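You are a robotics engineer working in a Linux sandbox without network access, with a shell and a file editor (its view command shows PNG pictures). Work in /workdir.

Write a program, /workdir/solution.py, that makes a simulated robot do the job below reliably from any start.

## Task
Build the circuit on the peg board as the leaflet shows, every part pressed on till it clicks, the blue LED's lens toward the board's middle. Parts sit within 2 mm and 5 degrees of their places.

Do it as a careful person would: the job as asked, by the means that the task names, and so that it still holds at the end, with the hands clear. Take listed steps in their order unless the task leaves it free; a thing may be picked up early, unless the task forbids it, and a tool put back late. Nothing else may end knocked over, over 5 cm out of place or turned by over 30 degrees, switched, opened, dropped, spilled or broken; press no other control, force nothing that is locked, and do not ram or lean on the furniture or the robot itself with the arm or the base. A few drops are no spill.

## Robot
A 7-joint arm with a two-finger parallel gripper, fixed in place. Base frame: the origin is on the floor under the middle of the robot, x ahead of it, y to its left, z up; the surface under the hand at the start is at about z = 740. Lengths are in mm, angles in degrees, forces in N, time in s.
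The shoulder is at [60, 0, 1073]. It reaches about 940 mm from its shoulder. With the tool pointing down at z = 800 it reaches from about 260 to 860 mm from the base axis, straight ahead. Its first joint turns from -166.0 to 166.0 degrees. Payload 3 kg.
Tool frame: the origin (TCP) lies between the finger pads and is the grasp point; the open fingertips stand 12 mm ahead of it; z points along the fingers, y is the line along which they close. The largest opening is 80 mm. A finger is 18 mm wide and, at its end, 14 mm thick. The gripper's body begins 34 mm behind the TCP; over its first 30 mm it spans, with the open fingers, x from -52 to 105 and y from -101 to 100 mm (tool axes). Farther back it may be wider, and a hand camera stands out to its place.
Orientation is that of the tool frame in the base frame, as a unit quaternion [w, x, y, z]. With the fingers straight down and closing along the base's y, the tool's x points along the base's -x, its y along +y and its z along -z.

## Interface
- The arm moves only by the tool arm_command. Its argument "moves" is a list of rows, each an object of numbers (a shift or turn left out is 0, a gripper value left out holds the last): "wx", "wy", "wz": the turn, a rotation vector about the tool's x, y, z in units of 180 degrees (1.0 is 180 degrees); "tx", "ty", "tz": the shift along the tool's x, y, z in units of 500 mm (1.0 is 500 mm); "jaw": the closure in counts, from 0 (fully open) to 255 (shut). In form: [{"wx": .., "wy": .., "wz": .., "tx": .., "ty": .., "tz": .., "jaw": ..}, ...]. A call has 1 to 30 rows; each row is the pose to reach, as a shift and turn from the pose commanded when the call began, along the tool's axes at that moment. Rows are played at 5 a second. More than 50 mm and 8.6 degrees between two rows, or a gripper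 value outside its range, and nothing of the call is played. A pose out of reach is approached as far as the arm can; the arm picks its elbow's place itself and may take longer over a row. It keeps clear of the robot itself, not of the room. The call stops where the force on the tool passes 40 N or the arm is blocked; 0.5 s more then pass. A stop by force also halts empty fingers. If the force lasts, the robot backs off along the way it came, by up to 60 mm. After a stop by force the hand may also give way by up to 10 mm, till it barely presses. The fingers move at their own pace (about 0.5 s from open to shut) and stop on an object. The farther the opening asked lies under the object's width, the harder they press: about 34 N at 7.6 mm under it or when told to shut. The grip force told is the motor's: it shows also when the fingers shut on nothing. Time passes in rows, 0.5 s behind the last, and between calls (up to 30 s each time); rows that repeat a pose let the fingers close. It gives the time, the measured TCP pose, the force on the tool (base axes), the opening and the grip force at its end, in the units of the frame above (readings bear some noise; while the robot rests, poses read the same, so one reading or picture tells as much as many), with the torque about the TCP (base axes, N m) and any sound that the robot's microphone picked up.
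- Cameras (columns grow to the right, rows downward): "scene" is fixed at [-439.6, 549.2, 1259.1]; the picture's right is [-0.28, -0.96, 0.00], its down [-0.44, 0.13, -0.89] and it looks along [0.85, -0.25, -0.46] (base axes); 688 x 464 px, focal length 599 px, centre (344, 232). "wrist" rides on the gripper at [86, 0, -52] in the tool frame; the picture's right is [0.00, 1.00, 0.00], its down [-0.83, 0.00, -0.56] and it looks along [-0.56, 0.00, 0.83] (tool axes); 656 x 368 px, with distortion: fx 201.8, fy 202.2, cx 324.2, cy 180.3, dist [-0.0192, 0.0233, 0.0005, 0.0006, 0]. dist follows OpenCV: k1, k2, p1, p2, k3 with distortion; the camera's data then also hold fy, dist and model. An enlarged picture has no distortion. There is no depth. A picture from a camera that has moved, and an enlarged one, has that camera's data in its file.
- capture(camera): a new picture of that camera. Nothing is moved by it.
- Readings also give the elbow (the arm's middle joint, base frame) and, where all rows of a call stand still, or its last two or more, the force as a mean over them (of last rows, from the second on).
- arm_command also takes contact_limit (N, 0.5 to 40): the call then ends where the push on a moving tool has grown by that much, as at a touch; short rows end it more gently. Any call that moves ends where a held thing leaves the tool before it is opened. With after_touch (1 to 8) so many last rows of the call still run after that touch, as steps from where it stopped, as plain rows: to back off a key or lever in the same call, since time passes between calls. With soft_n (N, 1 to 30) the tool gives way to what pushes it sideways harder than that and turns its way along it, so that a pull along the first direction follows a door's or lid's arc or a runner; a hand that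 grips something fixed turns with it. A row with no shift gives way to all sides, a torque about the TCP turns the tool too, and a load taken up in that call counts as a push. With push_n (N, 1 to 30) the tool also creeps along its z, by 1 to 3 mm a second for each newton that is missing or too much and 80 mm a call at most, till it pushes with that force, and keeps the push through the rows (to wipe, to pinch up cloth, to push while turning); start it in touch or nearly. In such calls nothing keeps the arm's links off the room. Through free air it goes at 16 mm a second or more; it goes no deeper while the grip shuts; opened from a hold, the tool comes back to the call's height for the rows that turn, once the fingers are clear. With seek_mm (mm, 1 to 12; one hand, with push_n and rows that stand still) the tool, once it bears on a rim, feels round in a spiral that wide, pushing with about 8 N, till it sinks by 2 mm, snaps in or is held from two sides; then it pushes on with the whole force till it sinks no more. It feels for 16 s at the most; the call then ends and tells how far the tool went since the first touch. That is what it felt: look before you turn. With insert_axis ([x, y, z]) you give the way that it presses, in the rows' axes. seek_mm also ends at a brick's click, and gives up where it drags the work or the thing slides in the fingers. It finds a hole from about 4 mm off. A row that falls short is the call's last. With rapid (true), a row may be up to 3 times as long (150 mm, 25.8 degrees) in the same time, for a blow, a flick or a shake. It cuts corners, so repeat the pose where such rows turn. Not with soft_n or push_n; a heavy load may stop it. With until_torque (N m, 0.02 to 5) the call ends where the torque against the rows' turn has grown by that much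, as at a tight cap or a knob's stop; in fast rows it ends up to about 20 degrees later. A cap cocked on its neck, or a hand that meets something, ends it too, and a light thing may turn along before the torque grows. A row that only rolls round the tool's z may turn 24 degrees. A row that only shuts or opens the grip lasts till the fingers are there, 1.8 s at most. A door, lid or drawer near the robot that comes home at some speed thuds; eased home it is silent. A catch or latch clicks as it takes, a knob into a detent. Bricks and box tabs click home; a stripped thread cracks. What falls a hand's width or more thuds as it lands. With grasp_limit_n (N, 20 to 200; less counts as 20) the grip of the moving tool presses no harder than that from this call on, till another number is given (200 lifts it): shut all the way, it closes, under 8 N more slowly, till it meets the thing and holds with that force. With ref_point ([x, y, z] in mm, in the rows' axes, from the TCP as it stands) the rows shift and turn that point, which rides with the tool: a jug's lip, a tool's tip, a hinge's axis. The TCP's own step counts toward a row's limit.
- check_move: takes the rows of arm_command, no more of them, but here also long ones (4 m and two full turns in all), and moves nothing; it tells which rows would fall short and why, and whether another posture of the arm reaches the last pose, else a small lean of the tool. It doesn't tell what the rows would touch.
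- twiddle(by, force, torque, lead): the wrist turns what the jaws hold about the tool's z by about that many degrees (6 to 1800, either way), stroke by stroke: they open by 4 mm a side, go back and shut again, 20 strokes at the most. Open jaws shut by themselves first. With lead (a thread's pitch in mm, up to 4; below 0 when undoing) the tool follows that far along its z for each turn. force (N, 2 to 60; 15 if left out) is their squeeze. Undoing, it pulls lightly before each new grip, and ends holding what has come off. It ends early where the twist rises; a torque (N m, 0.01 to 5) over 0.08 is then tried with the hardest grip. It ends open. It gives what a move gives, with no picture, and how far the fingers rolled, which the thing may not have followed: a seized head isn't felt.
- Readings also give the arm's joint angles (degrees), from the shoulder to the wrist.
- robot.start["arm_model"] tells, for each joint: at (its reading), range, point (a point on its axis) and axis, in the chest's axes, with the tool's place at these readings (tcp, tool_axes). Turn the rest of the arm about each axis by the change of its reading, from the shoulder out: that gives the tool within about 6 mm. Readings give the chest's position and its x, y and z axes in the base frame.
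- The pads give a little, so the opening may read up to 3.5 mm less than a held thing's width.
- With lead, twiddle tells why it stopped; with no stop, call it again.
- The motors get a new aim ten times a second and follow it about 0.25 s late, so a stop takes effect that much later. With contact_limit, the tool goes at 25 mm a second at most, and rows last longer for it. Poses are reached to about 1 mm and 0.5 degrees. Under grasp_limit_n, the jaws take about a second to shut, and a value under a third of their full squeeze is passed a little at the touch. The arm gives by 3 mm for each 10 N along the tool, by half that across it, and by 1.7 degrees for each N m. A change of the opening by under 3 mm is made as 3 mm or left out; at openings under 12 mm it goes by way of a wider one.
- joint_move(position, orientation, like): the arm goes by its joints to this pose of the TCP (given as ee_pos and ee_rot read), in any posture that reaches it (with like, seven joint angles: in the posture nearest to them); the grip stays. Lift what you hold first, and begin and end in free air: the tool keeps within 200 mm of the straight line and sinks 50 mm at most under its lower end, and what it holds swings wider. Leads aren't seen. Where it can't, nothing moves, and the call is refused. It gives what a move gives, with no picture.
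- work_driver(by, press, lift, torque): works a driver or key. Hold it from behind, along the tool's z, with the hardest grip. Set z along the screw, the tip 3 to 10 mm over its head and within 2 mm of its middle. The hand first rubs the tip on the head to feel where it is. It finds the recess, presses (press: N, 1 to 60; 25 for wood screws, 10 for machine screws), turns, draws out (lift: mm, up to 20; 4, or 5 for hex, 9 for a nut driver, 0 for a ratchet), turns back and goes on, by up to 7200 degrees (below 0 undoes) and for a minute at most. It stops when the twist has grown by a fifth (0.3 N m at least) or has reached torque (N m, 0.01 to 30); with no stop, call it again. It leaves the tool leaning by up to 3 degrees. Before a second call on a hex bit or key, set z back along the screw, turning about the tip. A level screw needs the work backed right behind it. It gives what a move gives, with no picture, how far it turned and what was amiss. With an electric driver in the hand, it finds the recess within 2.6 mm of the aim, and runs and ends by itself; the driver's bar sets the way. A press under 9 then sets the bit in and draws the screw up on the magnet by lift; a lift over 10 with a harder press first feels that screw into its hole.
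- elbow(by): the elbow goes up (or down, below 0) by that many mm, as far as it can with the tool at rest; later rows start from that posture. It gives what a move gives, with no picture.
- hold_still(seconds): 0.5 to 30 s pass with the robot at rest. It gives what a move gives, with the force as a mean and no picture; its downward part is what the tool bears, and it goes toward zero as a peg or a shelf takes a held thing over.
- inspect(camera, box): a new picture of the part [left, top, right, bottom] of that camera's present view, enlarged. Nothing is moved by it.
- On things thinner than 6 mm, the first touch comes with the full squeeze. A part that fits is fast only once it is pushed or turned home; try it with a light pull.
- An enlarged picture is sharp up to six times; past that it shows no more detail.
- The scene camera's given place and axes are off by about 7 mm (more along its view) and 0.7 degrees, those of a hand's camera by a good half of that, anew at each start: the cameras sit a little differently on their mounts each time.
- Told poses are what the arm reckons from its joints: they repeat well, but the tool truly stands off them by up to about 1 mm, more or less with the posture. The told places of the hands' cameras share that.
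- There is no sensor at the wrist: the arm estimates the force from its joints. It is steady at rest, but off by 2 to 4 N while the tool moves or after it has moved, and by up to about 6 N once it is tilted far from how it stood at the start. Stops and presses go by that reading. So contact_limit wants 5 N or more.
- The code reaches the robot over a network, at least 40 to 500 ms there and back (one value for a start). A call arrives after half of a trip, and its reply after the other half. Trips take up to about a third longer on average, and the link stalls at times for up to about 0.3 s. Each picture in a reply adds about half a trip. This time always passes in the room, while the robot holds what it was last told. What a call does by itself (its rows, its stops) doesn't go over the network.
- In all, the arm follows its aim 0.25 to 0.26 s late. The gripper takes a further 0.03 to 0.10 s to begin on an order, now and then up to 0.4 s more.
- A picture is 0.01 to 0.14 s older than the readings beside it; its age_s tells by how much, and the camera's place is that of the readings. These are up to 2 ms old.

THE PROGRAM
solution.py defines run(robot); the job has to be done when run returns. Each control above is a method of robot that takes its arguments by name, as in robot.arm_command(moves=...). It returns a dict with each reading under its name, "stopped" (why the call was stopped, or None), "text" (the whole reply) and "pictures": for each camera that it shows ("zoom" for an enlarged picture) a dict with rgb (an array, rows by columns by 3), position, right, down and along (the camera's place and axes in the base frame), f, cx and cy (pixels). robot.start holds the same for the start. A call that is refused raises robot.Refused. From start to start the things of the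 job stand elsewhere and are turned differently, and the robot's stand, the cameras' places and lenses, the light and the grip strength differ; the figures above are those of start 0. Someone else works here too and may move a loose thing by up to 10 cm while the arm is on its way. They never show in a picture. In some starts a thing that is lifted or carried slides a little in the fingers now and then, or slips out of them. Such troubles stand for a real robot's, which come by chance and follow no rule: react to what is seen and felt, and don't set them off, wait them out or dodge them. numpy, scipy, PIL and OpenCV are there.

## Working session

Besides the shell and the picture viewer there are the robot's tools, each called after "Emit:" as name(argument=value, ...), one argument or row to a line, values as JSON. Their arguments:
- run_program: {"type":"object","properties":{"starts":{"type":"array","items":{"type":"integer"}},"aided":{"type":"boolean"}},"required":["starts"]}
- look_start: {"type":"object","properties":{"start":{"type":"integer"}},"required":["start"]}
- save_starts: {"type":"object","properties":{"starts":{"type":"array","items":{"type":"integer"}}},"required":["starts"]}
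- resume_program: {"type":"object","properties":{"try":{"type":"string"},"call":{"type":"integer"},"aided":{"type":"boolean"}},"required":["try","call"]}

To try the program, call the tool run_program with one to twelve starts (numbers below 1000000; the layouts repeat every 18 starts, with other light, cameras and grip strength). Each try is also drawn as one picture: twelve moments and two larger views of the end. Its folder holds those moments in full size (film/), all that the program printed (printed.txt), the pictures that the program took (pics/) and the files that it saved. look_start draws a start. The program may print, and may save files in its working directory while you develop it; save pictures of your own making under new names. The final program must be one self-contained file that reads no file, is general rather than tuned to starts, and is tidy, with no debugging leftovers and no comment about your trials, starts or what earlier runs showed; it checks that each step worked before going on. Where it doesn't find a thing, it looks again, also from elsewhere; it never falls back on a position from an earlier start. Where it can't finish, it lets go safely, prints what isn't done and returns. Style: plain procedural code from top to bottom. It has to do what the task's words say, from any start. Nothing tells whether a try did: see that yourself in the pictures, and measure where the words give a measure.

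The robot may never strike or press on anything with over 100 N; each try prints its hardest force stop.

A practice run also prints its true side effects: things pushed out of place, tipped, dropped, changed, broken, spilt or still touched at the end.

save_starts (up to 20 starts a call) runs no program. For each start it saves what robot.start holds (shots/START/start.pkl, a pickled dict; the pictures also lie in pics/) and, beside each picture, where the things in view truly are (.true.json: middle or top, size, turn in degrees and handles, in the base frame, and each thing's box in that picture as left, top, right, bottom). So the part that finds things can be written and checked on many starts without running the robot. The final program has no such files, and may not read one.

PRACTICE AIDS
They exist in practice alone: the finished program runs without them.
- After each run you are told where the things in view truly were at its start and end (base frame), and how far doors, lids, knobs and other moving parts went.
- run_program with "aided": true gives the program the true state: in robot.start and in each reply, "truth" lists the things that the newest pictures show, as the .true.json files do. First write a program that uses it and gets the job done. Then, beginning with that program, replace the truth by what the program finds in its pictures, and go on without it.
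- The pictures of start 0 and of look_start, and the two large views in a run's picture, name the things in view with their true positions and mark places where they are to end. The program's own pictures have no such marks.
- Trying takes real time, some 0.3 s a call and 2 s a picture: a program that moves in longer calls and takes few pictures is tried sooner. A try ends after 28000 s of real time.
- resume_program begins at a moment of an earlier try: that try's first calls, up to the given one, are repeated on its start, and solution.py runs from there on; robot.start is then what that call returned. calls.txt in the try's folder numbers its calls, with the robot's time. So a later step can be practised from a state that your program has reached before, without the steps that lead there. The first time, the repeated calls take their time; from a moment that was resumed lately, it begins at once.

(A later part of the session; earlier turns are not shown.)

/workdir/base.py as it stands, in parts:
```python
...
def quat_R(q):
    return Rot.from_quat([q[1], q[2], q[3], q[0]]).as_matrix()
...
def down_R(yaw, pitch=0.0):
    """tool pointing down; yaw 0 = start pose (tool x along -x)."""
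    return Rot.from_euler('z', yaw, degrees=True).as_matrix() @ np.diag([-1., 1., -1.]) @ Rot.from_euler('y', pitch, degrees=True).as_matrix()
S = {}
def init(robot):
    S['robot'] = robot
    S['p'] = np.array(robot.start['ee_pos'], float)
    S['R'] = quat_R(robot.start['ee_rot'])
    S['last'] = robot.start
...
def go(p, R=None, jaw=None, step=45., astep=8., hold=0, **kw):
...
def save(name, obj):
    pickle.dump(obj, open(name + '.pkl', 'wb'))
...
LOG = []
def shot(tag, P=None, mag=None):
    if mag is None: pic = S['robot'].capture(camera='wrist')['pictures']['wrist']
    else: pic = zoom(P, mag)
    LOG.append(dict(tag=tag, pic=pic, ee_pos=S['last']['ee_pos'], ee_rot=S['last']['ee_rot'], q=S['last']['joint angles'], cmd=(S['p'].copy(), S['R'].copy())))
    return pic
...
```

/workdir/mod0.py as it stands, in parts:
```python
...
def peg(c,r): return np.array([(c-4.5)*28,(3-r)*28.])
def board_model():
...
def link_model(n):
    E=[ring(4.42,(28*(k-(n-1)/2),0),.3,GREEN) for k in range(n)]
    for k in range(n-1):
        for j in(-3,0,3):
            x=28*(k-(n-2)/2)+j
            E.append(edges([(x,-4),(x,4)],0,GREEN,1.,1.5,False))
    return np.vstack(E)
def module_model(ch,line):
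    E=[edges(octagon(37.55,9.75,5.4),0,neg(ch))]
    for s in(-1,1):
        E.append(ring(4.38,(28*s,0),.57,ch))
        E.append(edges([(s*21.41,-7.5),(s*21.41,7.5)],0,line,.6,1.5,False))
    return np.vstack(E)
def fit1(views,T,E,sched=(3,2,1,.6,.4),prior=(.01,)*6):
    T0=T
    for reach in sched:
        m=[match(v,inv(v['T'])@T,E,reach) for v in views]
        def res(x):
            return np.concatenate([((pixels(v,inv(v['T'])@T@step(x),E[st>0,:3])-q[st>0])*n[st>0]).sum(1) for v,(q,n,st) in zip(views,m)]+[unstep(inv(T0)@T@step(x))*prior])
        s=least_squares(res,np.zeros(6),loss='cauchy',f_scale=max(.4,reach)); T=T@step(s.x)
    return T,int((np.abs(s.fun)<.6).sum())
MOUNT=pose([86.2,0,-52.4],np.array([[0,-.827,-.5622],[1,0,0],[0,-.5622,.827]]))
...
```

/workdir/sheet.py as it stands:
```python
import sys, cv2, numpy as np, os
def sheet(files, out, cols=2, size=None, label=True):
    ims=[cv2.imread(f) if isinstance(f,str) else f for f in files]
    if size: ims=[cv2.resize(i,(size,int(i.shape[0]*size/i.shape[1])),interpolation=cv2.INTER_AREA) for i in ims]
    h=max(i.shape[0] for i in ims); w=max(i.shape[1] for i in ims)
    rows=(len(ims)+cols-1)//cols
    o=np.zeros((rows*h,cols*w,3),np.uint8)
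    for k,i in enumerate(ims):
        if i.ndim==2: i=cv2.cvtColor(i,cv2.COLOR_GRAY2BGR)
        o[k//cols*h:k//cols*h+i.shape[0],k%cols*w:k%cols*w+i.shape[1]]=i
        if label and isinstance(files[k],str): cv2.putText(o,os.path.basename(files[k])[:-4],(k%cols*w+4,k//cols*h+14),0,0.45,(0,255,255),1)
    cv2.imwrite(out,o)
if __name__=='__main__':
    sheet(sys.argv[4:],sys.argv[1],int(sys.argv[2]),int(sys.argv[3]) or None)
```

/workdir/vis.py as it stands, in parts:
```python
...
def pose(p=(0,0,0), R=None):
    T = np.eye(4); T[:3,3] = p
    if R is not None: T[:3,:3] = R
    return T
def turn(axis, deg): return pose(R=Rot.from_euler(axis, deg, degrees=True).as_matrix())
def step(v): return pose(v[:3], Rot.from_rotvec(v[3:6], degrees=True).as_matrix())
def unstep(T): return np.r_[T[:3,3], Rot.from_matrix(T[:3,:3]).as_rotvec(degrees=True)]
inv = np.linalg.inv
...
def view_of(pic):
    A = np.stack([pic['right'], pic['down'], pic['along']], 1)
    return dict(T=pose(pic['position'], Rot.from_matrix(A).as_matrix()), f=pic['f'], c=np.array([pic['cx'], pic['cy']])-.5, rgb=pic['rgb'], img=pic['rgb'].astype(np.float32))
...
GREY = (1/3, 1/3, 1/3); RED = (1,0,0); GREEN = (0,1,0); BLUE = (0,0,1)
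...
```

Emit:
run_program(
  starts=[0],
)

```text
start 0: the program ran to its end; ended at 77 s after 53 calls; force stops 0; side effects: none; picture: runs/006_start0/film.png
truly, at the start (base frame, mm): peg board middle [408.0, 313.0, 750.0], turned 54.0 degrees; battery block middle [268.0, 640.0, 757.0], turned -47.0 degrees; six-stud link middle [249.0, 557.0, 751.0], turned -47.0 degrees; six-stud link middle [217.0, 529.0, 751.0], turned -49.0 degrees; three-stud link middle [356.0, 514.0, 751.0], turned -131.0 degrees; three-stud link middle [195.0, 484.0, 751.0], turned 152.0 degrees; three-stud link middle [117.0, 513.0, 751.0], turned -50.0 degrees; two-stud link middle [147.0, 409.0, 751.0], turned -154.0 degrees; two-stud link middle [85.0, 495.0, 751.0], turned 140.0 degrees; two-stud link middle [120.0, 443.0, 751.0], turned 32.0 degrees; two-stud link middle [304.0, 575.0, 751.0], turned -1.0 degrees; slide switch module middle [675.0, 68.0, 751.0], turned -44.0 degrees; fuse module middle [617.0, -61.0, 748.0], turned -13.0 degrees; resistor module middle [565.0, 103.0, 751.0], turned -68.0 degrees; resistor module middle [637.0, 31.0, 751.0], turned -41.0 degrees; resistor module middle [604.0, 198.0, 749.0], turned -46.0 degrees
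truly, at the end (base frame, mm): peg board middle [407.0, 313.0, 750.0], turned 54.0 degrees; battery block middle [268.0, 640.0, 757.0], turned -47.0 degrees; six-stud link middle [249.0, 557.0, 751.0], turned -47.0 degrees; six-stud link middle [217.0, 529.0, 751.0], turned -49.0 degrees; three-stud link middle [356.0, 514.0, 751.0], turned -131.0 degrees; three-stud link middle [416.0, 324.0, 762.0], turned 144.0 degrees; three-stud link middle [117.0, 513.0, 751.0], turned -50.0 degrees; two-stud link middle [147.0, 409.0, 751.0], turned -154.0 degrees; two-stud link middle [85.0, 495.0, 751.0], turned 140.0 degrees; two-stud link middle [120.0, 443.0, 751.0], turned 32.0 degrees; two-stud link middle [304.0, 575.0, 751.0], turned -1.0 degrees; slide switch module middle [675.0, 68.0, 751.0], turned -44.0 degrees; fuse module middle [617.0, -61.0, 748.0], turned -13.0 degrees; resistor module middle [565.0, 103.0, 751.0], turned -68.0 degrees; resistor module middle [637.0, 31.0, 751.0], turned -41.0 degrees; blue led module middle [499.0, 84.0, 752.0], turned -55.0 degrees

align None [414.6, 325.1, 774.1] [0.3, 1.2, 2.0] [-0.23, -0.04, -0.11] 12.3 33.6 []
board [ 0.13  0.22 -0.33  0.    0.01  0.03] 271 in hand [ 0.88 -0.02  5.15 -1.41  0.09 -0.05] 68 off [ 0.66 -0.25  5.76  0.11 -0.17 -0.12]
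align None [415.3, 324.0, 774.2] [0.0, 2.0, 2.1] [-0.31, 0.09, -0.16] 12.3 34.2 []
press None [415.4, 323.9, 773.2] [0.2, 2.2, 2.4] [-0.34, -0.02, -0.02] 12.3 34.1 []
press None [415.1, 324.0, 772.3] [-0.1, 2.0, 2.5] [-0.28, -0.02, -0.11] 12.3 33.6 []
press None [415.5, 324.0, 771.3] [0.1, 2.2, 3.1] [-0.33, -0.12, -0.17] 12.3 33.8 []
   in hand [ 0.87 -0.04  5.16 -1.06  0.15 -0.03] 68 on board [-0.7   0.25 13.85 -0.2  -0.08 -0.1 ]
press None [415.6, 324.1, 771.2] [0.4, 2.5, 5.2] [-0.44, -0.17, -0.16] 12.3 34.0 []
press None [415.7, 324.2, 771.1] [-0.3, 1.6, 8.0] [-0.45, -0.14, -0.16] 12.3 34.0 []
press None [415.8, 324.3, 771.1] [0.0, 1.8, 8.1] [-0.43, -0.14, -0.16] 12.3 33.6 []
   in hand [ 0.61 -0.05  5.34 -1.33  0.06 -0.  ] 69 on board [-0.57 -0.1  13.42 -0.17  0.07 -0.15]
press None [415.4, 324.5, 771.1] [0.9, 0.6, 10.0] [-0.42, -0.13, -0.16] 12.3 34.1 []
press None [415.5, 324.7, 771.0] [-1.6, 0.2, 12.9] [-0.44, -0.13, -0.16] 12.0 34.4 []
press None [415.6, 324.5, 771.0] [-1.4, 1.6, 14.8] [-0.44, -0.1, -0.16] 12.0 34.0 []
   in hand [ 0.66 -0.04  5.31 -1.3   0.11  0.  ] 72 on board [-0.54 -0.39 13.35 -0.3   0.12 -0.12]
press None [415.6, 324.6, 771.0] [-1.0, -1.3, 17.8] [-0.45, -0.1, -0.16] 12.0 34.0 []
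press None [415.7, 324.6, 770.9] [-2.8, 0.5, 19.9] [-0.46, -0.09, -0.16] 12.0 33.9 []
press None [415.7, 324.7, 770.9] [-2.2, -2.6, 22.8] [-0.46, -0.08, -0.16] 12.0 33.7 []
   in hand [ 0.93 -0.02  5.11 -1.35  0.23 -0.04] 68 on board [-0.65 -0.59 13.42 -0.29  0.28 -0.14]
press None [415.4, 324.3, 769.8] [-4.3, -2.5, 23.6] [-0.45, 0.07, -0.09] 12.0 34.1 [('heard', 'snap')]
press None [415.4, 324.3, 769.8] [-4.2, -2.6, 25.5] [-0.45, 0.11, -0.09] 12.0 33.9 []
press None [415.4, 324.3, 769.8] [-5.0, -3.1, 28.0] [-0.46, 0.11, -0.09] 12.0 33.7 []
   in hand [ 0.65 -0.04  5.29 -2.27  0.06 -0.03] 66 on board [-0.39  0.02 12.29  0.47  0.15 -0.01]
press None [415.4, 324.3, 769.8] [-5.8, -3.7, 30.7] [-0.45, 0.09, -0.09] 12.0 34.2 []
press None [415.4, 324.3, 769.8] [-6.2, -4.2, 33.2] [-0.46, 0.11, -0.1] 12.0 34.2 []
press None [415.4, 324.3, 769.8] [-6.9, -4.9, 35.5] [-0.44, 0.12, -0.1] 12.0 34.0 []
   in hand [ 0.66 -0.05  5.27 -2.34  0.04 -0.03] 69 on board [-0.38  0.01 12.3   0.39  0.16 -0.02]
on board [-0.56  0.05 12.56 -0.15  0.27 -0.06]
```

```bash
cd /workdir; head -24 runs/006_start0/printed.txt | cut -c1-250; python3 - <<'EOF'
import pickle
from sheet import sheet
L=pickle.load(open('runs/006_start0/log.pkl','rb'))
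im=[e['pic']['rgb'][:,:,::-1] for e in L]
sheet(im[:4],'view/a.png',2)
sheet([im[i] for i in (4,5,8,-1)],'view/b.png',2)
EOF
```

```text
side None [69.4, 397.5, 935.8] [0.6, 1.8, -1.4] [-0.08, 0.19, 0.24] 40.0 0.0 []
side None [69.5, 397.6, 935.8] [-0.3, 1.3, -1.9] [-0.28, 0.11, 0.21] 40.0 0.0 []
part [195.2  484.62 753.88   0.05   0.2  152.31] 80 tool [195.63 484.65 788.93] [194.8, 484.3, 788.3]
down None [194.3, 484.6, 759.7] [0.0, 0.9, 0.4] [-0.19, 0.0, -0.12] 30.0 0.0 []
shut None [194.4, 484.5, 759.8] [-0.2, 0.9, 0.3] [-0.19, -0.02, -0.12] 12.0 33.9 []
time: 25.9
ee_pos: [194.4, 484.5, 759.8]
ee_rot: [0.0, 0.971, -0.239, 0.001]
ft_force: [-0.2, 0.9, 0.3]
mean force: [-0.15, 0.83, 0.29]
torque: [-0.19, -0.02, -0.12]
opening: 12.0
gripper_force: 33.9
joint angles: [59.6, 29.7, 12.0, 133.7, -19.6, 18.2, -63.6]
elbow: [160.1, 203.8, 1307.9]
joints allow a turn about the tool's z of: [230.0, -170.0]
chest position: [0.0, -0.2, 1073.0]
chest axes: [[1.0, 0.0, 0.0], [0.0, 1.0, 0.0], [0.0, 0.0, 1.0]]
part [195.08 485.14 754.41   0.6    1.37 152.29] 72 in hand [-0.02 -0.09  5.81 -1.07 -0.31  0.04]
board [ 0.41  0.05 -0.26  0.01  0.01  0.02] 275 in hand [ 1.03 -0.03  5.03 -1.19  0.22  0.01] 67 off [-1.96 -0.18 15.74  0.13  0.6  -0.13]
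align None [414.5, 325.1, 774.1] [0.5, 1.0, 2.1] [-0.25, 0.11, -0.21] 12.3 34.0 []
board [ 0.43  0.14 -0.17 -0.    0.02  0.03] 269 in hand [ 1.26 -0.03  4.88 -1.58  0.25  0.06] 71 off [ 0.28 -0.24  5.96  0.29 -0.03  0.28]
align None [414.6, 325.1, 774.1] [0.3, 1.2, 2.0] [-0.23, -0.04, -0.11] 12.3 33.6 []
board [ 0.13  0.22 -0.33  0.    0.01  0.03] 271 in hand [ 0.88 -0.02  5.15 -1.41  0.09 -0.05] 68 off [ 0.66 -0.25  5.76  0.11 -0.17 -0.12]
```

View /workdir/view/a.png

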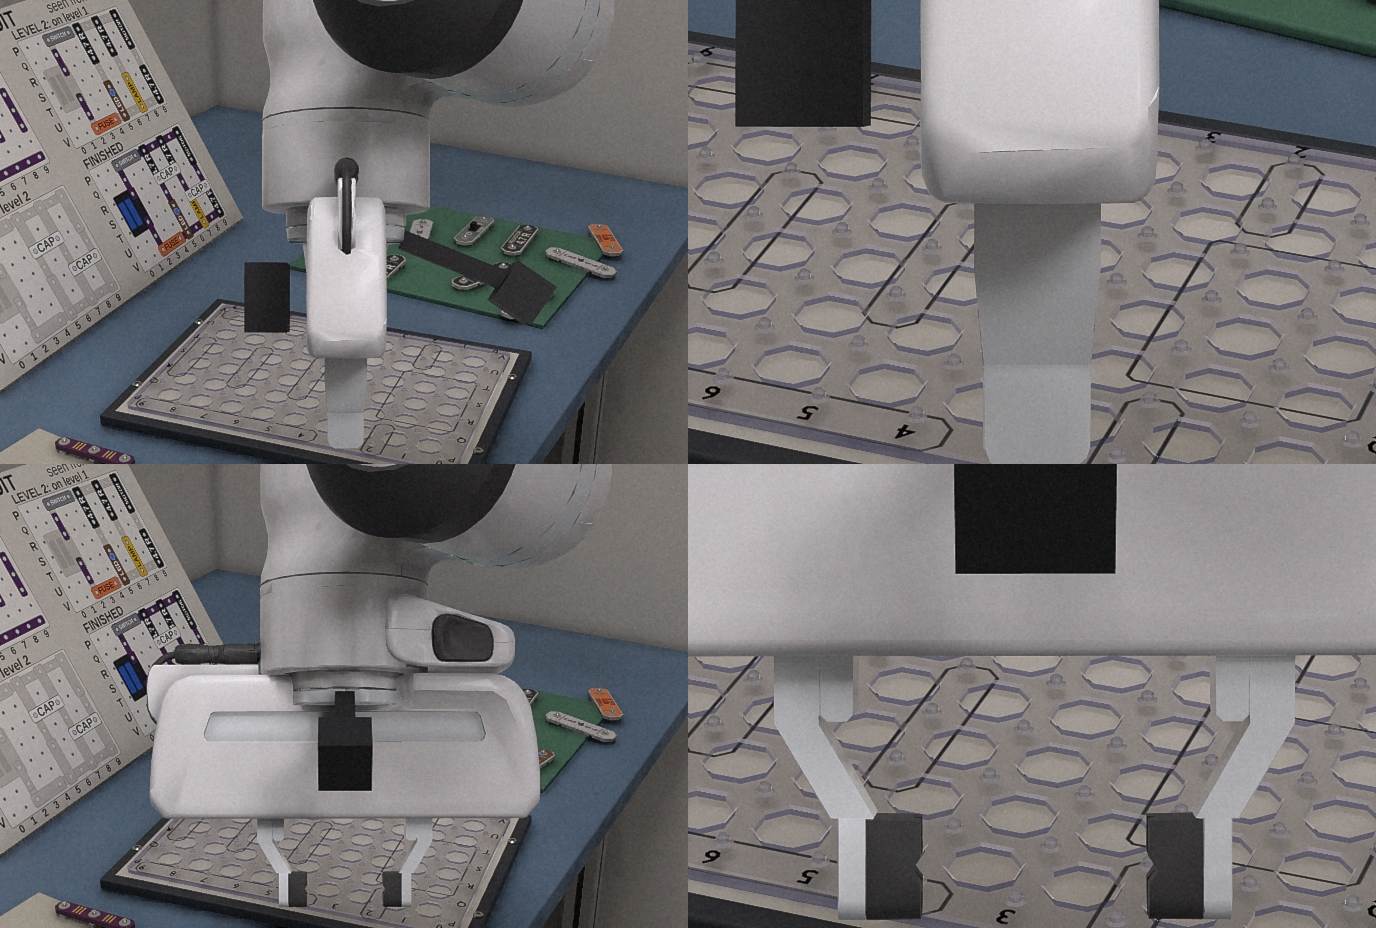

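View /workdir/view/b.png

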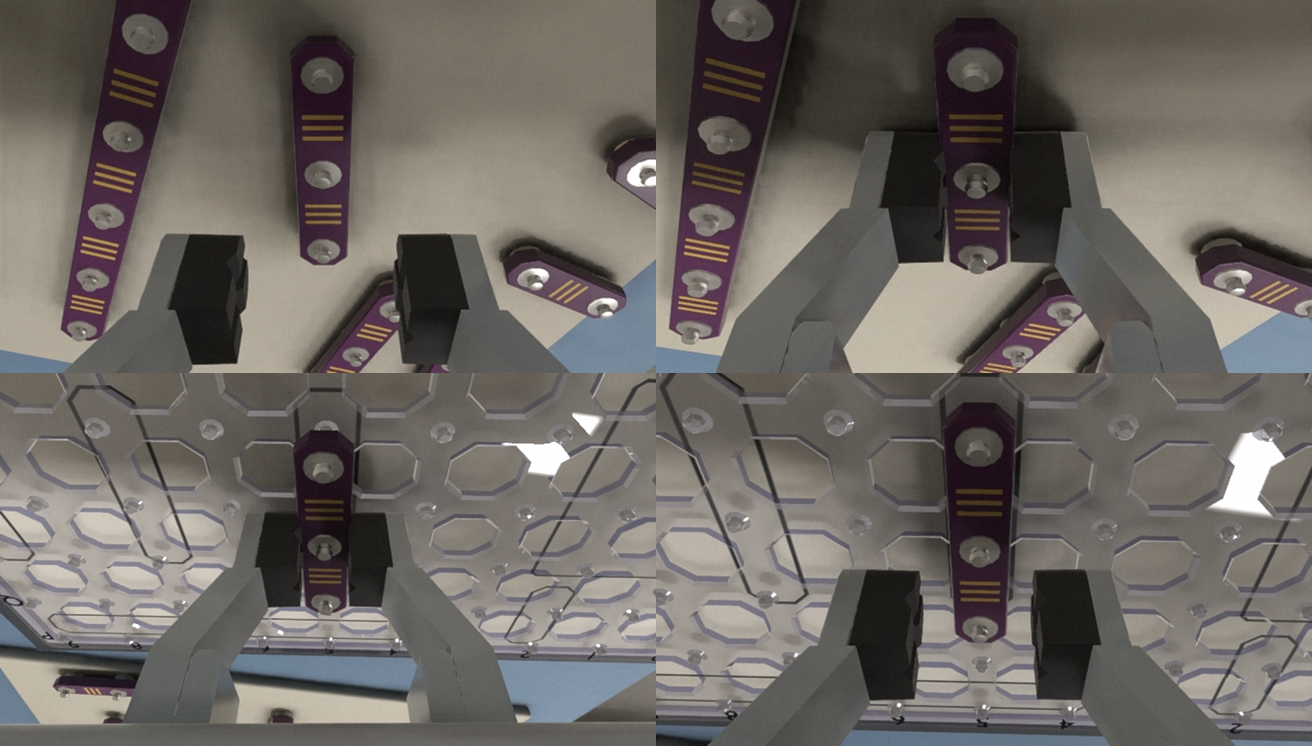

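```bash
cd /workdir; cat > exp1.py <<'EOF'
np.set_printoptions(precision=2,suppress=True,linewidth=200)
C=step([1.842,2.18,1.394,-0.557,0.28,-0.109])
B=pose([408.06,313.25,753.15])@turn('z',53.64)
def look(P,mag,tag='x'):
    v=view_of(shot(tag,P,mag)); v['tool']=v['T']@inv(MOUNT); v['T']=v['T']@C; return v
def jaw(w): return int(np.clip(round(255*(1-w/80)),0,255))
def rel(D,**kw):
    T=pose(S['p'],S['R'])@D
    return go(T[:3,3],T[:3,:3],**kw)
def meas(): return pose(S['last']['ee_pos'],quat_R(S['last']['ee_rot']))
def to(v,G,**kw):
    return go(G[:3,3]+np.array(S['last']['ee_pos'])-v['tool'][:3,3],G[:3,:3],**kw)
def norm(y):
    return (y+30)%180-30
def trial(p,yaw,E,w,at,byaw,off,lev=0,mode='step',grip=6.):
    yaw=norm(yaw); T=pose(p)@turn('z',yaw)
    go([*S['p'][:2],850]); go([*p[:2],850],down_R(yaw),jaw=jaw(w+10)); go(T[:3,3]+[0,0,35],hold=1)
    v=look(T[:3,3],2.5); T,n=fit1([v],T,E)
    yaw=np.degrees(np.arctan2(T[1,0],T[0,0]))
    to(v,pose(T[:3,3]+[0,0,grip],down_R(yaw)),step=10,hold=1)
    go(S['p'],jaw=255,hold=2)
    H=inv(pose(T[:3,3]+[0,0,grip],down_R(yaw)))@T
    go([*S['p'][:2],850])
    g0=pose([*at,12.4+lev])@turn('z',norm(byaw+53.64)-53.64)
    G=pose([0,0,8])@B@g0@inv(H)
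    go([*G[:2,3],850],G[:3,:3]); go(G[:3,3],hold=1)
    v=look((B@g0)[:3,3]+[0,0,7],1.8)
    B2,n=fit1([v],B,board_model(),(1.5,1,.6)); T2,m=fit1([v],v['tool']@H,E,prior=(.01,.01,3,.5,3,.01)); H=inv(v['tool'])@T2
    G=B2@g0@pose([*off,3])@inv(H); d=np.array(S['last']['ee_pos'])-v['tool'][:3,3]
    r=to(v,G,step=3,hold=1)
    def where(r): return unstep(inv(B2@g0)@pose(np.array(r['ee_pos'])-d,G[:3,:3])@H)[:3]
    print('---',len(E),'off',off,mode,'in hand',unstep(H@turn('y',180)),'at',where(r),'f0',r['ft_force'])
    if mode=='step':
        for k in range(18):
            r=rel(pose([0,0,1]),hold=1)
            if k%3==2 or 'heard' in r or r['stopped']: print('  ',k,where(r),r['ft_force'],r.get('heard',''),r['stopped'] or '')
            if r['stopped'] or r['ft_force'][2]>36: break
    else:
        r=go(S['p'],hold=3,push_n=30,seek_mm=3); print(where(r),r['ft_force'],r.get('heard',''),r['stopped'],r['time'],[l for l in r['text'].split('\n') if l.split(':')[0] not in r])
    S['p']=S['p']*[1,1,0]+[0,0,r['ee_pos'][2]]
    go(S['p'],jaw=jaw(w+8),hold=2)
    go(S['p']+[0,0,30],hold=1)
    v=look((B@g0)[:3,3],2.5); B2,n=fit1([v],B,board_model(),(1.5,1,.6)); T2,m=fit1([v],B2@g0,E)
    print('on board',unstep(inv(B2@g0)@T2),m,'board',unstep(inv(B)@B2))
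EOF
cat base.py vis.py mod0.py exp1.py > solution.py; cat >> solution.py <<'EOF'
def run(robot):
    init(robot)
    L2,L3,L6=link_model(2),link_model(3),link_model(6)
    trial([147.5,409.6,753.8],-154,L2,13,peg(2,.5),90,(0,0))
    trial([120.5,443.5,753.8],32,L2,13,peg(2,5.5),90,(1.2,0))
    trial([85.5,495.5,753.8],140,L2,13,peg(0,.5),90,(0,1.8))
    trial([304.5,575.5,753.8],-1,L2,13,peg(0,5.5),90,(2.6,0))
    trial([195,484.6,753.8],152,L3,13,peg(5,3),90,(0,1.2))
    trial([117.5,513.5,753.8],-50,L3,13,peg(7,3),90,(2,1.5),mode='seek')
    trial([217.5,529.5,753.8],-49,L6,13,peg(6.5,0),0,(0,0))
    trial([249.7,557.6,753.8],-47,L6,13,peg(6.5,6),0,(0,.5),mode='seek')
    trial([565.4,103.1,753.8],-68,module_model(GREY,GREY),22,peg(5,1),90,(0,0),lev=7.5)
    trial([637.5,31.3,753.8],-41,module_model(GREY,GREY),22,peg(7,1),90,(1.2,0),lev=7.5)
    save('log',LOG)
EOF
```

```text
(no output)
```

Emit:
run_program(
  starts=[0],
)

```text
start 0: the program ran to its end; ended at 448 s after 268 calls; force stops 7, the hardest at 44 N; side effects: none; picture: runs/007_start0/film.png
truly, at the start (base frame, mm): peg board middle [408.0, 313.0, 750.0], turned 54.0 degrees; battery block middle [268.0, 640.0, 757.0], turned -47.0 degrees; six-stud link middle [249.0, 557.0, 751.0], turned -47.0 degrees; six-stud link middle [217.0, 529.0, 751.0], turned -49.0 degrees; three-stud link middle [356.0, 514.0, 751.0], turned -131.0 degrees; three-stud link middle [195.0, 484.0, 751.0], turned 152.0 degrees; three-stud link middle [117.0, 513.0, 751.0], turned -50.0 degrees; two-stud link middle [147.0, 409.0, 751.0], turned -154.0 degrees; two-stud link middle [85.0, 495.0, 751.0], turned 140.0 degrees; two-stud link middle [120.0, 443.0, 751.0], turned 32.0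 degrees; two-stud link middle [304.0, 575.0, 751.0], turned -1.0 degrees; slide switch module middle [675.0, 68.0, 751.0], turned -44.0 degrees; fuse module middle [617.0, -61.0, 748.0], turned -13.0 degrees; resistor module middle [565.0, 103.0, 751.0], turned -68.0 degrees; resistor module middle [637.0, 31.0, 751.0], turned -41.0 degrees; resistor module middle [604.0, 198.0, 749.0], turned -46.0 degrees
truly, at the end (base frame, mm): peg board middle [407.0, 313.0, 750.0], turned 54.0 degrees; battery block middle [268.0, 640.0, 757.0], turned -47.0 degrees; six-stud link middle [508.0, 309.0, 763.0], turned -126.0 degrees; six-stud link middle [333.0, 435.0, 745.0], turned -127.0 degrees; three-stud link middle [356.0, 514.0, 751.0], turned -131.0 degrees; three-stud link middle [415.0, 324.0, 762.0], turned -36.0 degrees; three-stud link middle [117.0, 513.0, 751.0], turned -50.0 degrees; two-stud link middle [309.0, 298.0, 762.0], turned -37.0 degrees; two-stud link middle [278.0, 253.0, 762.0], turned 139.0 degrees; two-stud link middle [422.0, 215.0, 763.0], turned 144.0 degrees; two-stud link middle [388.0, 171.0, 762.0], turned 144.0 degrees; slide switch module middle [675.0, 68.0, 751.0], turned -44.0 degrees; fuse module middle [617.0, -61.0, 748.0], turned -13.0 degrees; resistor module middle [370.0, 357.0, 770.0], turned -36.0 degrees; resistor module middle [403.0, 402.0, 770.0], turned -36.0 degrees; resistor module middle [604.0, 198.0, 749.0], turned -46.0 degrees
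  0.44] 43 board [-0.45  0.36 -0.33  0.15 -0.02  0.11]
--- 78 off (0, 1.2) step in hand [ 0.7   0.08  3.75  0.34 -0.88  0.22] at [-0.79  0.55  3.38] f0 [2.7, 0.1, 2.0]
   2 [-0.74  0.47  1.48] [2.4, -0.3, 3.5]  
   5 [-0.76  0.33  1.18] [0.0, -1.0, 11.5]  
   8 [-0.74 -0.03  0.98] [-0.8, -0.7, 18.6]  
   11 [-0.98 -0.21  0.58] [0.6, -3.0, 23.3]  
   14 [-0.98 -0.21  0.48] [-1.4, -4.8, 31.3]  
on board [ 0.08  0.17 -0.49  0.23  0.08  0.06] 70 board [-0.68  0.38 -0.43 -0.    0.03  0.13]
--- 78 off (2, 1.5) seek in hand [ 5.02  1.86  2.56  0.19  0.1  -3.3 ] at [1.77 2.   2.7 ] f0 [-0.1, 1.8, 0.9]
[1.6  3.74 1.8 ] [0.6, -0.1, 7.8]  None 274.4 []
on board [-16.12   2.13  20.7   10.58  14.06  -0.92] 16 board [-0.52  0.45 -0.32  0.07  0.03  0.12]
--- 171 off (0, 0) step in hand [-2.11 -1.43  6.05 -0.18  0.31 -0.89] at [1.37 1.12 0.55] f0 [0.1, 2.0, 2.1]
   2 [1.53 1.24 0.35] [-1.6, -0.4, 9.7]  
   5 [1.53 1.24 0.25] [-3.7, -3.1, 16.9]  
   8 [1.61 1.29 0.15] [-5.5, -5.6, 24.3]  
   11 [1.63 1.43 0.15] [-7.3, -8.1, 31.7]  
on board [ 3.95 -1.17 -1.33  0.92 -1.34  0.13] 25 board [-0.4   0.44 -0.05 -0.03  0.1   0.12]
--- 171 off (0, 0.5) seek in hand [ 1.86  0.08  3.91  0.3   0.23 -0.09] at [0.56 0.17 0.65] f0 [0.9, 1.2, 1.0]
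[ 1.22 -0.21  0.05] [-1.9, 1.6, 3.4]  stopped in row 4: it sank and bears again, or is held from two sides; the commanded pose is now the measured one 347.4 []
on board [ 0.41 -0.11  0.6  -0.1  -0.1   0.15] 123 board [-0.52  0.73 -0.26 -0.09  0.09  0.04]
--- 134 off (0, 0) step in hand [ 0.11  0.2   4.14  7.21  0.02 -0.12] at [ 0.24 -0.58  3.05] f0 [0.1, 1.3, 0.9]
   2 [ 0.22 -0.22  0.75] [-0.1, 1.3, 3.7]  
   5 [ 0.06 -0.34  0.55] [-2.2, -0.6, 12.1]  
   7 [ 0.1  -0.06 -0.55] [-3.5, 0.1, 15.3] snap 
   8 [ 0.1  -0.06 -0.55] [-2.4, 0.4, 16.9]  
   11 [ 0.1  -0.06 -0.55] [-4.4, -1.9, 25.3]  
   14 [ 0.1  -0.06 -0.65] [-6.4, -4.6, 34.0]  
   17 [ 0.1  -0.06 -0.95] [-7.0, -3.5, 37.8]  
on board [ 0.05  0.09 -0.59 -0.06  0.01  0.12] 130 board [-0.05  0.57 -0.21  0.06  0.05  0.11]
--- 134 off (1.2, 0) step in hand [ 0.11  0.5   2.99 13.81 -0.08  0.17] at [ 0.42 -0.57  3.73] f0 [-0.3, 0.8, -0.3]
   2 [0.35 0.37 0.63] [1.7, 0.0, 1.6]  
   5 [0.36 0.01 0.53] [1.4, 0.5, 7.1]  
   8 [ 0.32 -0.27  0.43] [0.4, 0.4, 13.9]  
   11 [-0.14  0.01 -0.37] [1.2, -1.2, 19.3] snap 
   14 [-0.14  0.01 -0.37] [0.8, 0.1, 23.4]  
   17 [-0.22 -0.05 -0.37] [-1.1, -2.6, 31.2]  
on board [-0.1   0.17 -0.37 -0.    0.08  0.26] 121 board [-0.39  0.6  -0.53  0.12  0.07  0.26]
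```

```bash
cd /workdir; cat runs/007_start0/printed.txt | cut -c1-420
```

```text
--- 47 off (0, 0) step in hand [ 0.09  0.05  4.01 -0.46 -0.08 -0.26] at [-0.44 -0.08  3.38] f0 [-0.6, 1.1, 1.5]
   2 [-0.52 -0.14  1.18] [-1.1, 1.5, 4.1]  
   5 [-0.47 -0.72  0.98] [-0.7, 1.4, 12.4]  
   8 [-0.49 -0.36 -0.02] [-1.7, -0.6, 18.2] snap 
   11 [-0.43 -0.44 -0.12] [-3.6, -3.9, 27.8]  
   14 [-0.43 -0.44 -0.12] [-4.8, -6.0, 36.4]  
on board [-0.41 -0.12  0.02  0.31  0.22 -0.38] 42 board [-0.54  0.07 -0.45  0.1  -0.08  0.1 ]
--- 47 off (1.2, 0) step in hand [ 1.57  0.01  3.44 -1.35 -0.09  0.03] at [1.47 0.33 4.05] f0 [0.2, 0.5, 0.8]
   2 [0.59 0.18 1.66] [2.3, -0.5, 1.9]  
   5 [0.51 0.12 1.56] [0.9, -1.3, 8.6]  
   8 [0.51 0.12 1.46] [-1.4, -2.4, 16.6]  
   11 [0.51 0.12 1.46] [-3.3, -3.2, 25.1]  
   14 [ 0.49 -0.02  1.36] [-5.2, -4.4, 33.1]  
   16 [0.37 0.14 2.46] [0.2, 0.7, 1.3]  stopped in row 2: the force on the tool passed its limit at 40 N (the readings are from after the stop); the commanded pose is now the measured one
on board [-0.2  -0.05  1.56  0.38  0.38  0.19] 44 board [-0.49  0.13 -0.46  0.14  0.01  0.09]
--- 47 off (0, 1.8) step in hand [-2.26  1.1   6.02 -0.75  2.97 -5.71] at [-0.03  1.73  1.91] f0 [-1.3, 2.2, 0.9]
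   2 [-0.3   1.41  0.21] [-1.7, 0.5, 7.6]  
   5 [-0.24 -0.03 -1.09] [-1.3, 1.7, 13.1]  
   8 [-0.18 -0.11 -1.19] [-2.2, 0.5, 23.7]  
   11 [-0.18 -0.11 -1.19] [-3.0, -0.5, 29.7]  
on board [-1.86 -1.06 -0.06  0.2   0.31 -4.56] 41 board [-0.56  0.27 -0.43  0.12 -0.02  0.06]
--- 47 off (2.6, 0) step in hand [ 0.7   0.09  4.52  0.74  0.03 -0.03] at [ 1.68 -0.1   2.1 ] f0 [-0.4, 0.9, 3.8]
   2 [ 0.37 -0.69  0.01] [2.7, -0.7, 4.7]  
   5 [ 0.46 -0.63 -0.2 ] [2.2, -3.4, 13.2]  
   8 [ 0.37 -0.69 -0.29] [0.2, -4.1, 23.9]  
   11 [ 0.37 -0.69 -0.29] [-1.7, -5.0, 33.6]  
on board [ 0.43 -0.51 -0.15  0.46  0.23  0.44] 43 board [-0.45  0.36 -0.33  0.15 -0.02  0.11]
--- 78 off (0, 1.2) step in hand [ 0.7   0.08  3.75  0.34 -0.88  0.22] at [-0.79  0.55  3.38] f0 [2.7, 0.1, 2.0]
   2 [-0.74  0.47  1.48] [2.4, -0.3, 3.5]  
   5 [-0.76  0.33  1.18] [0.0, -1.0, 11.5]  
   8 [-0.74 -0.03  0.98] [-0.8, -0.7, 18.6]  
   11 [-0.98 -0.21  0.58] [0.6, -3.0, 23.3]  
   14 [-0.98 -0.21  0.48] [-1.4, -4.8, 31.3]  
on board [ 0.08  0.17 -0.49  0.23  0.08  0.06] 70 board [-0.68  0.38 -0.43 -0.    0.03  0.13]
--- 78 off (2, 1.5) seek in hand [ 5.02  1.86  2.56  0.19  0.1  -3.3 ] at [1.77 2.   2.7 ] f0 [-0.1, 1.8, 0.9]
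[1.6  3.74 1.8 ] [0.6, -0.1, 7.8]  None 274.4 []
on board [-16.12   2.13  20.7   10.58  14.06  -0.92] 16 board [-0.52  0.45 -0.32  0.07  0.03  0.12]
--- 171 off (0, 0) step in hand [-2.11 -1.43  6.05 -0.18  0.31 -0.89] at [1.37 1.12 0.55] f0 [0.1, 2.0, 2.1]
   2 [1.53 1.24 0.35] [-1.6, -0.4, 9.7]  
   5 [1.53 1.24 0.25] [-3.7, -3.1, 16.9]  
   8 [1.61 1.29 0.15] [-5.5, -5.6, 24.3]  
   11 [1.63 1.43 0.15] [-7.3, -8.1, 31.7]  
on board [ 3.95 -1.17 -1.33  0.92 -1.34  0.13] 25 board [-0.4   0.44 -0.05 -0.03  0.1   0.12]
--- 171 off (0, 0.5) seek in hand [ 1.86  0.08  3.91  0.3   0.23 -0.09] at [0.56 0.17 0.65] f0 [0.9, 1.2, 1.0]
[ 1.22 -0.21  0.05] [-1.9, 1.6, 3.4]  stopped in row 4: it sank and bears again, or is held from two sides; the commanded pose is now the measured one 347.4 []
on board [ 0.41 -0.11  0.6  -0.1  -0.1   0.15] 123 board [-0.52  0.73 -0.26 -0.09  0.09  0.04]
--- 134 off (0, 0) step in hand [ 0.11  0.2   4.14  7.21  0.02 -0.12] at [ 0.24 -0.58  3.05] f0 [0.1, 1.3, 0.9]
   2 [ 0.22 -0.22  0.75] [-0.1, 1.3, 3.7]  
   5 [ 0.06 -0.34  0.55] [-2.2, -0.6, 12.1]  
   7 [ 0.1  -0.06 -0.55] [-3.5, 0.1, 15.3] snap 
   8 [ 0.1  -0.06 -0.55] [-2.4, 0.4, 16.9]  
   11 [ 0.1  -0.06 -0.55] [-4.4, -1.9, 25.3]  
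   14 [ 0.1  -0.06 -0.65] [-6.4, -4.6, 34.0]  
   17 [ 0.1  -0.06 -0.95] [-7.0, -3.5, 37.8]  
on board [ 0.05  0.09 -0.59 -0.06  0.01  0.12] 130 board [-0.05  0.57 -0.21  0.06  0.05  0.11]
--- 134 off (1.2, 0) step in hand [ 0.11  0.5   2.99 13.81 -0.08  0.17] at [ 0.42 -0.57  3.73] f0 [-0.3, 0.8, -0.3]
   2 [0.35 0.37 0.63] [1.7, 0.0, 1.6]  
   5 [0.36 0.01 0.53] [1.4, 0.5, 7.1]  
   8 [ 0.32 -0.27  0.43] [0.4, 0.4, 13.9]  
   11 [-0.14  0.01 -0.37] [1.2, -1.2, 19.3] snap 
   14 [-0.14  0.01 -0.37] [0.8, 0.1, 23.4]  
   17 [-0.22 -0.05 -0.37] [-1.1, -2.6, 31.2]  
on board [-0.1   0.17 -0.37 -0.    0.08  0.26] 121 board [-0.39  0.6  -0.53  0.12  0.07  0.26]
```

```bash
cd /workdir; python3 - <<'EOF'
import pickle
from sheet import sheet
L=pickle.load(open('runs/007_start0/log.pkl','rb'))
im=[e['pic']['rgb'][:,:,::-1] for e in L]
print(len(im))
sheet([im[i] for i in (3,4,5,6,7,8,9,10,11,15,16,17,18,19,20,27,28,29)],'view/a.png',3,520)
EOF
grep -v -E "arm_command$|inspect$" runs/007_start0/calls.txt | head
```

```text
30
```

View /workdir/view/a.png

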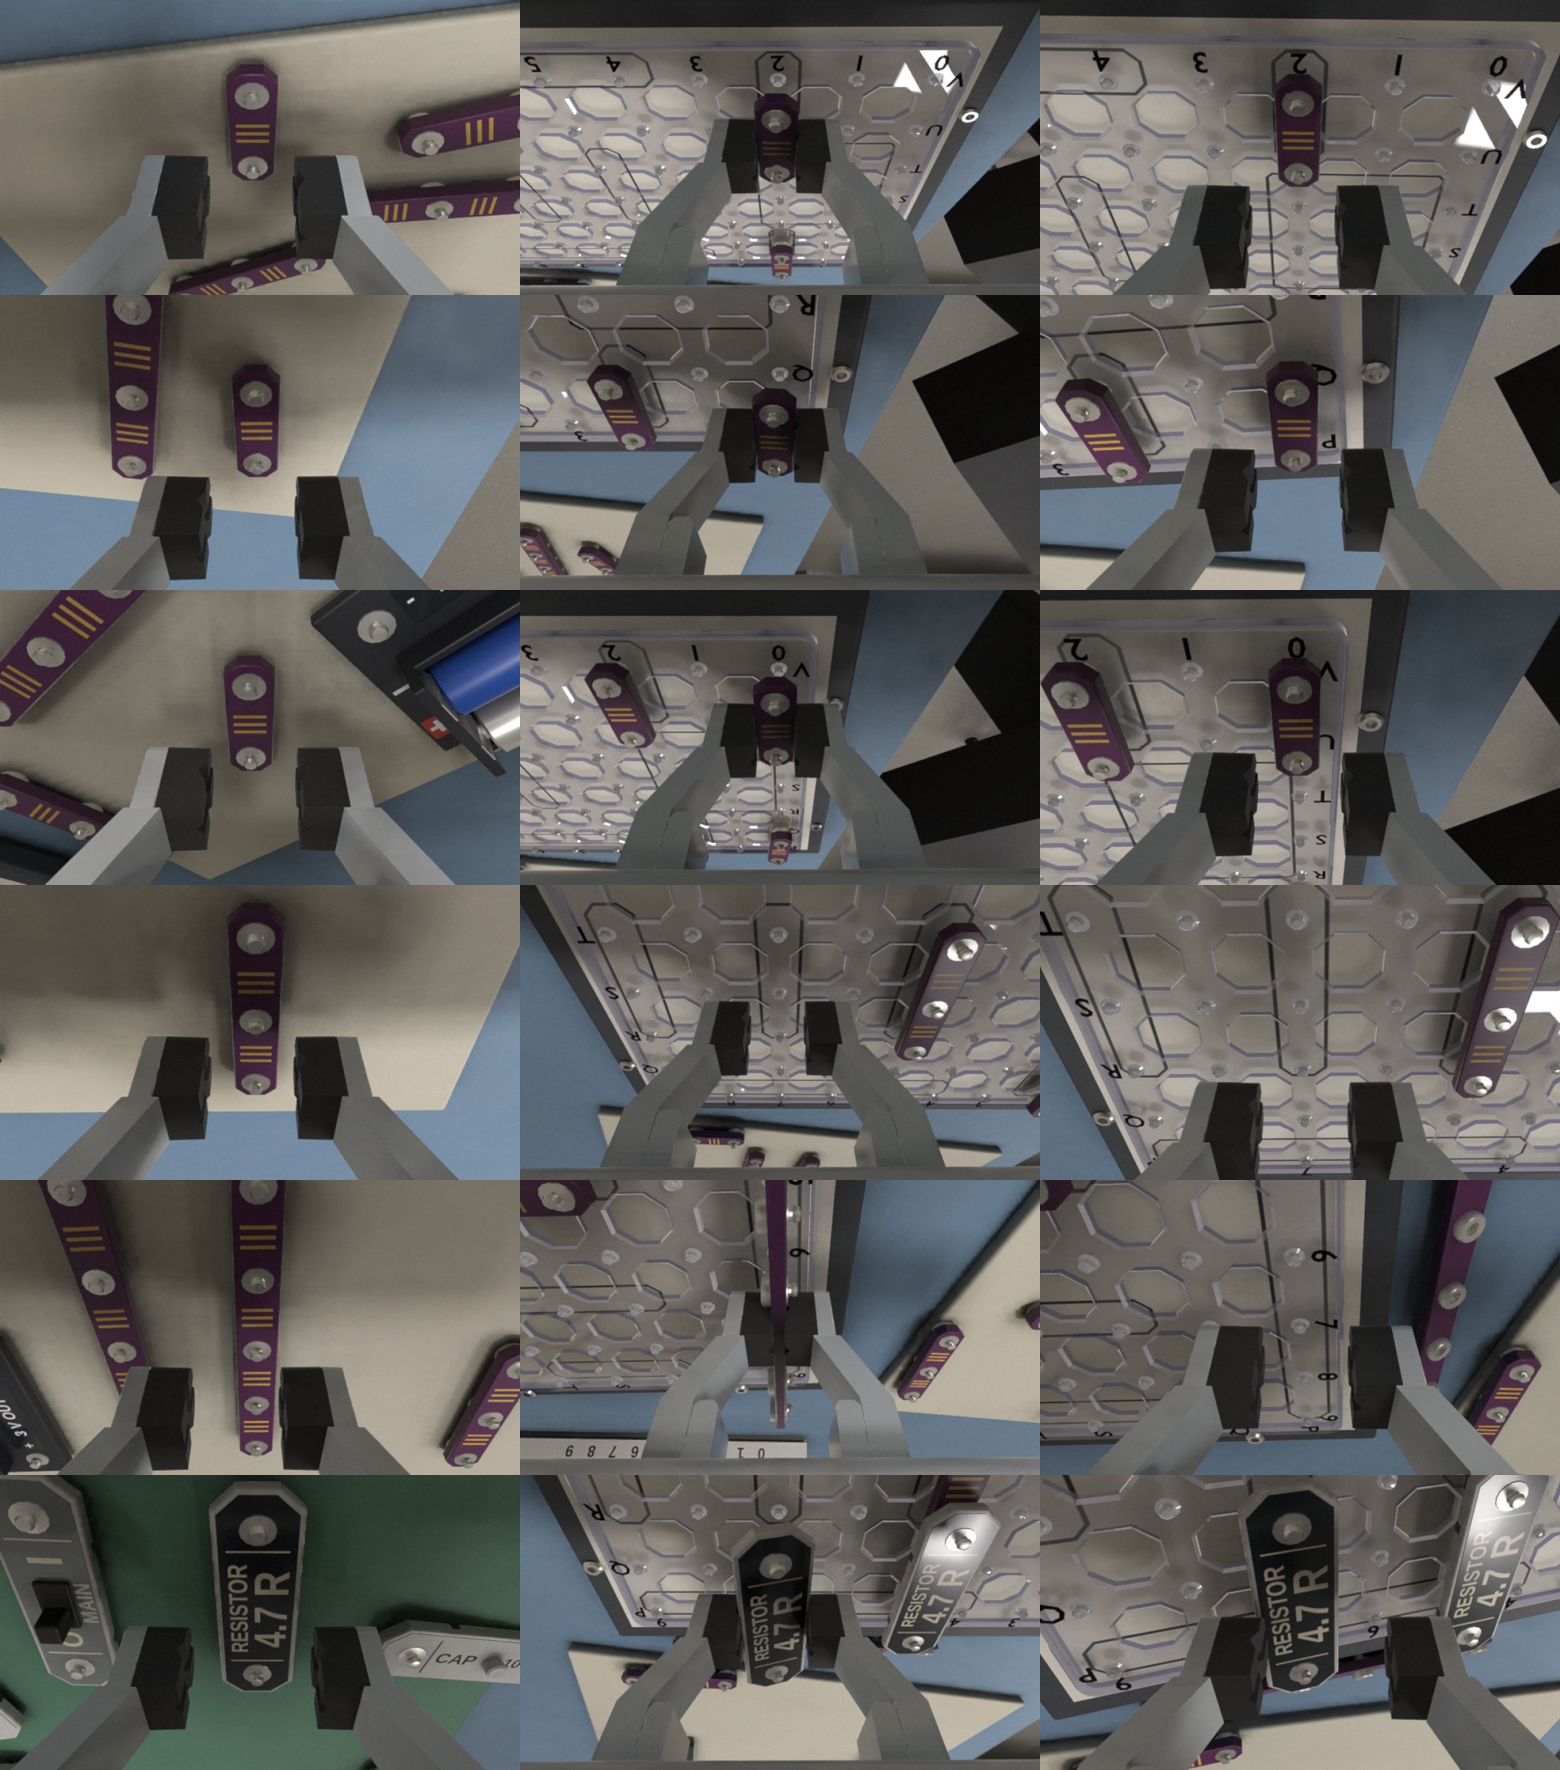

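```bash
cd /workdir; sed -i "s/    S\['p'\]=S\['p'\]\*\[1,1,0\]+\[0,0,r\['ee_pos'\]\[2\]\]/    go(S['p']*[1,1,0]+[0,0,r['ee_pos'][2]-.5])/; s/grip=6\./grip=6.8/" exp1.py
cat base.py vis.py mod0.py exp1.py > solution.py; cat >> solution.py <<'EOF'
def run(robot):
    init(robot)
    go([200,620,800],down_R(70),jaw=jaw(20)); go([200,620,765],hold=1)
    v=look([200,620,746],2); print(v['tool'][:3,3],S['last']['ee_pos'])
    for k in range(10):
        r=rel(pose([0,0,1.2]),hold=1)
        if k>3: print(r['ee_pos'],r['ft_force'])
    L2,L3,L6=link_model(2),link_model(3),link_model(6)
    trial([147.5,409.6,753.8],-154,L2,13,peg(2,.5),90,(0,1.0))
    trial([120.5,443.5,753.8],32,L2,13,peg(2,5.5),90,(1.8,0))
    trial([85.5,495.5,753.8],140,L2,13,peg(0,.5),90,(0,0))
    trial([195,484.6,753.8],152,L3,13,peg(5,3),90,(0,1.8))
    trial([117.5,513.5,753.8],-50,L3,13,peg(7,3),90,(2,1.5),mode='seek')
    trial([356.5,514.5,753.8],-131,L3,13,peg(9,3),90,(3,0))
    trial([217.5,529.5,753.8],-49,L6,13,peg(6.5,0),0,(0,0))
    trial([249.7,557.6,753.8],-47,L6,13,peg(6.5,6),0,(0,.5),mode='seek')
    trial([565.4,103.1,753.8],-68,module_model(GREY,GREY),22,peg(5,1),90,(0,0),lev=7.)
    trial([637.5,31.3,753.8],-41,module_model(GREY,GREY),22,peg(7,1),90,(1.8,0),lev=7.)
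    save('log',LOG)
EOF
```

```text
(no output)
```

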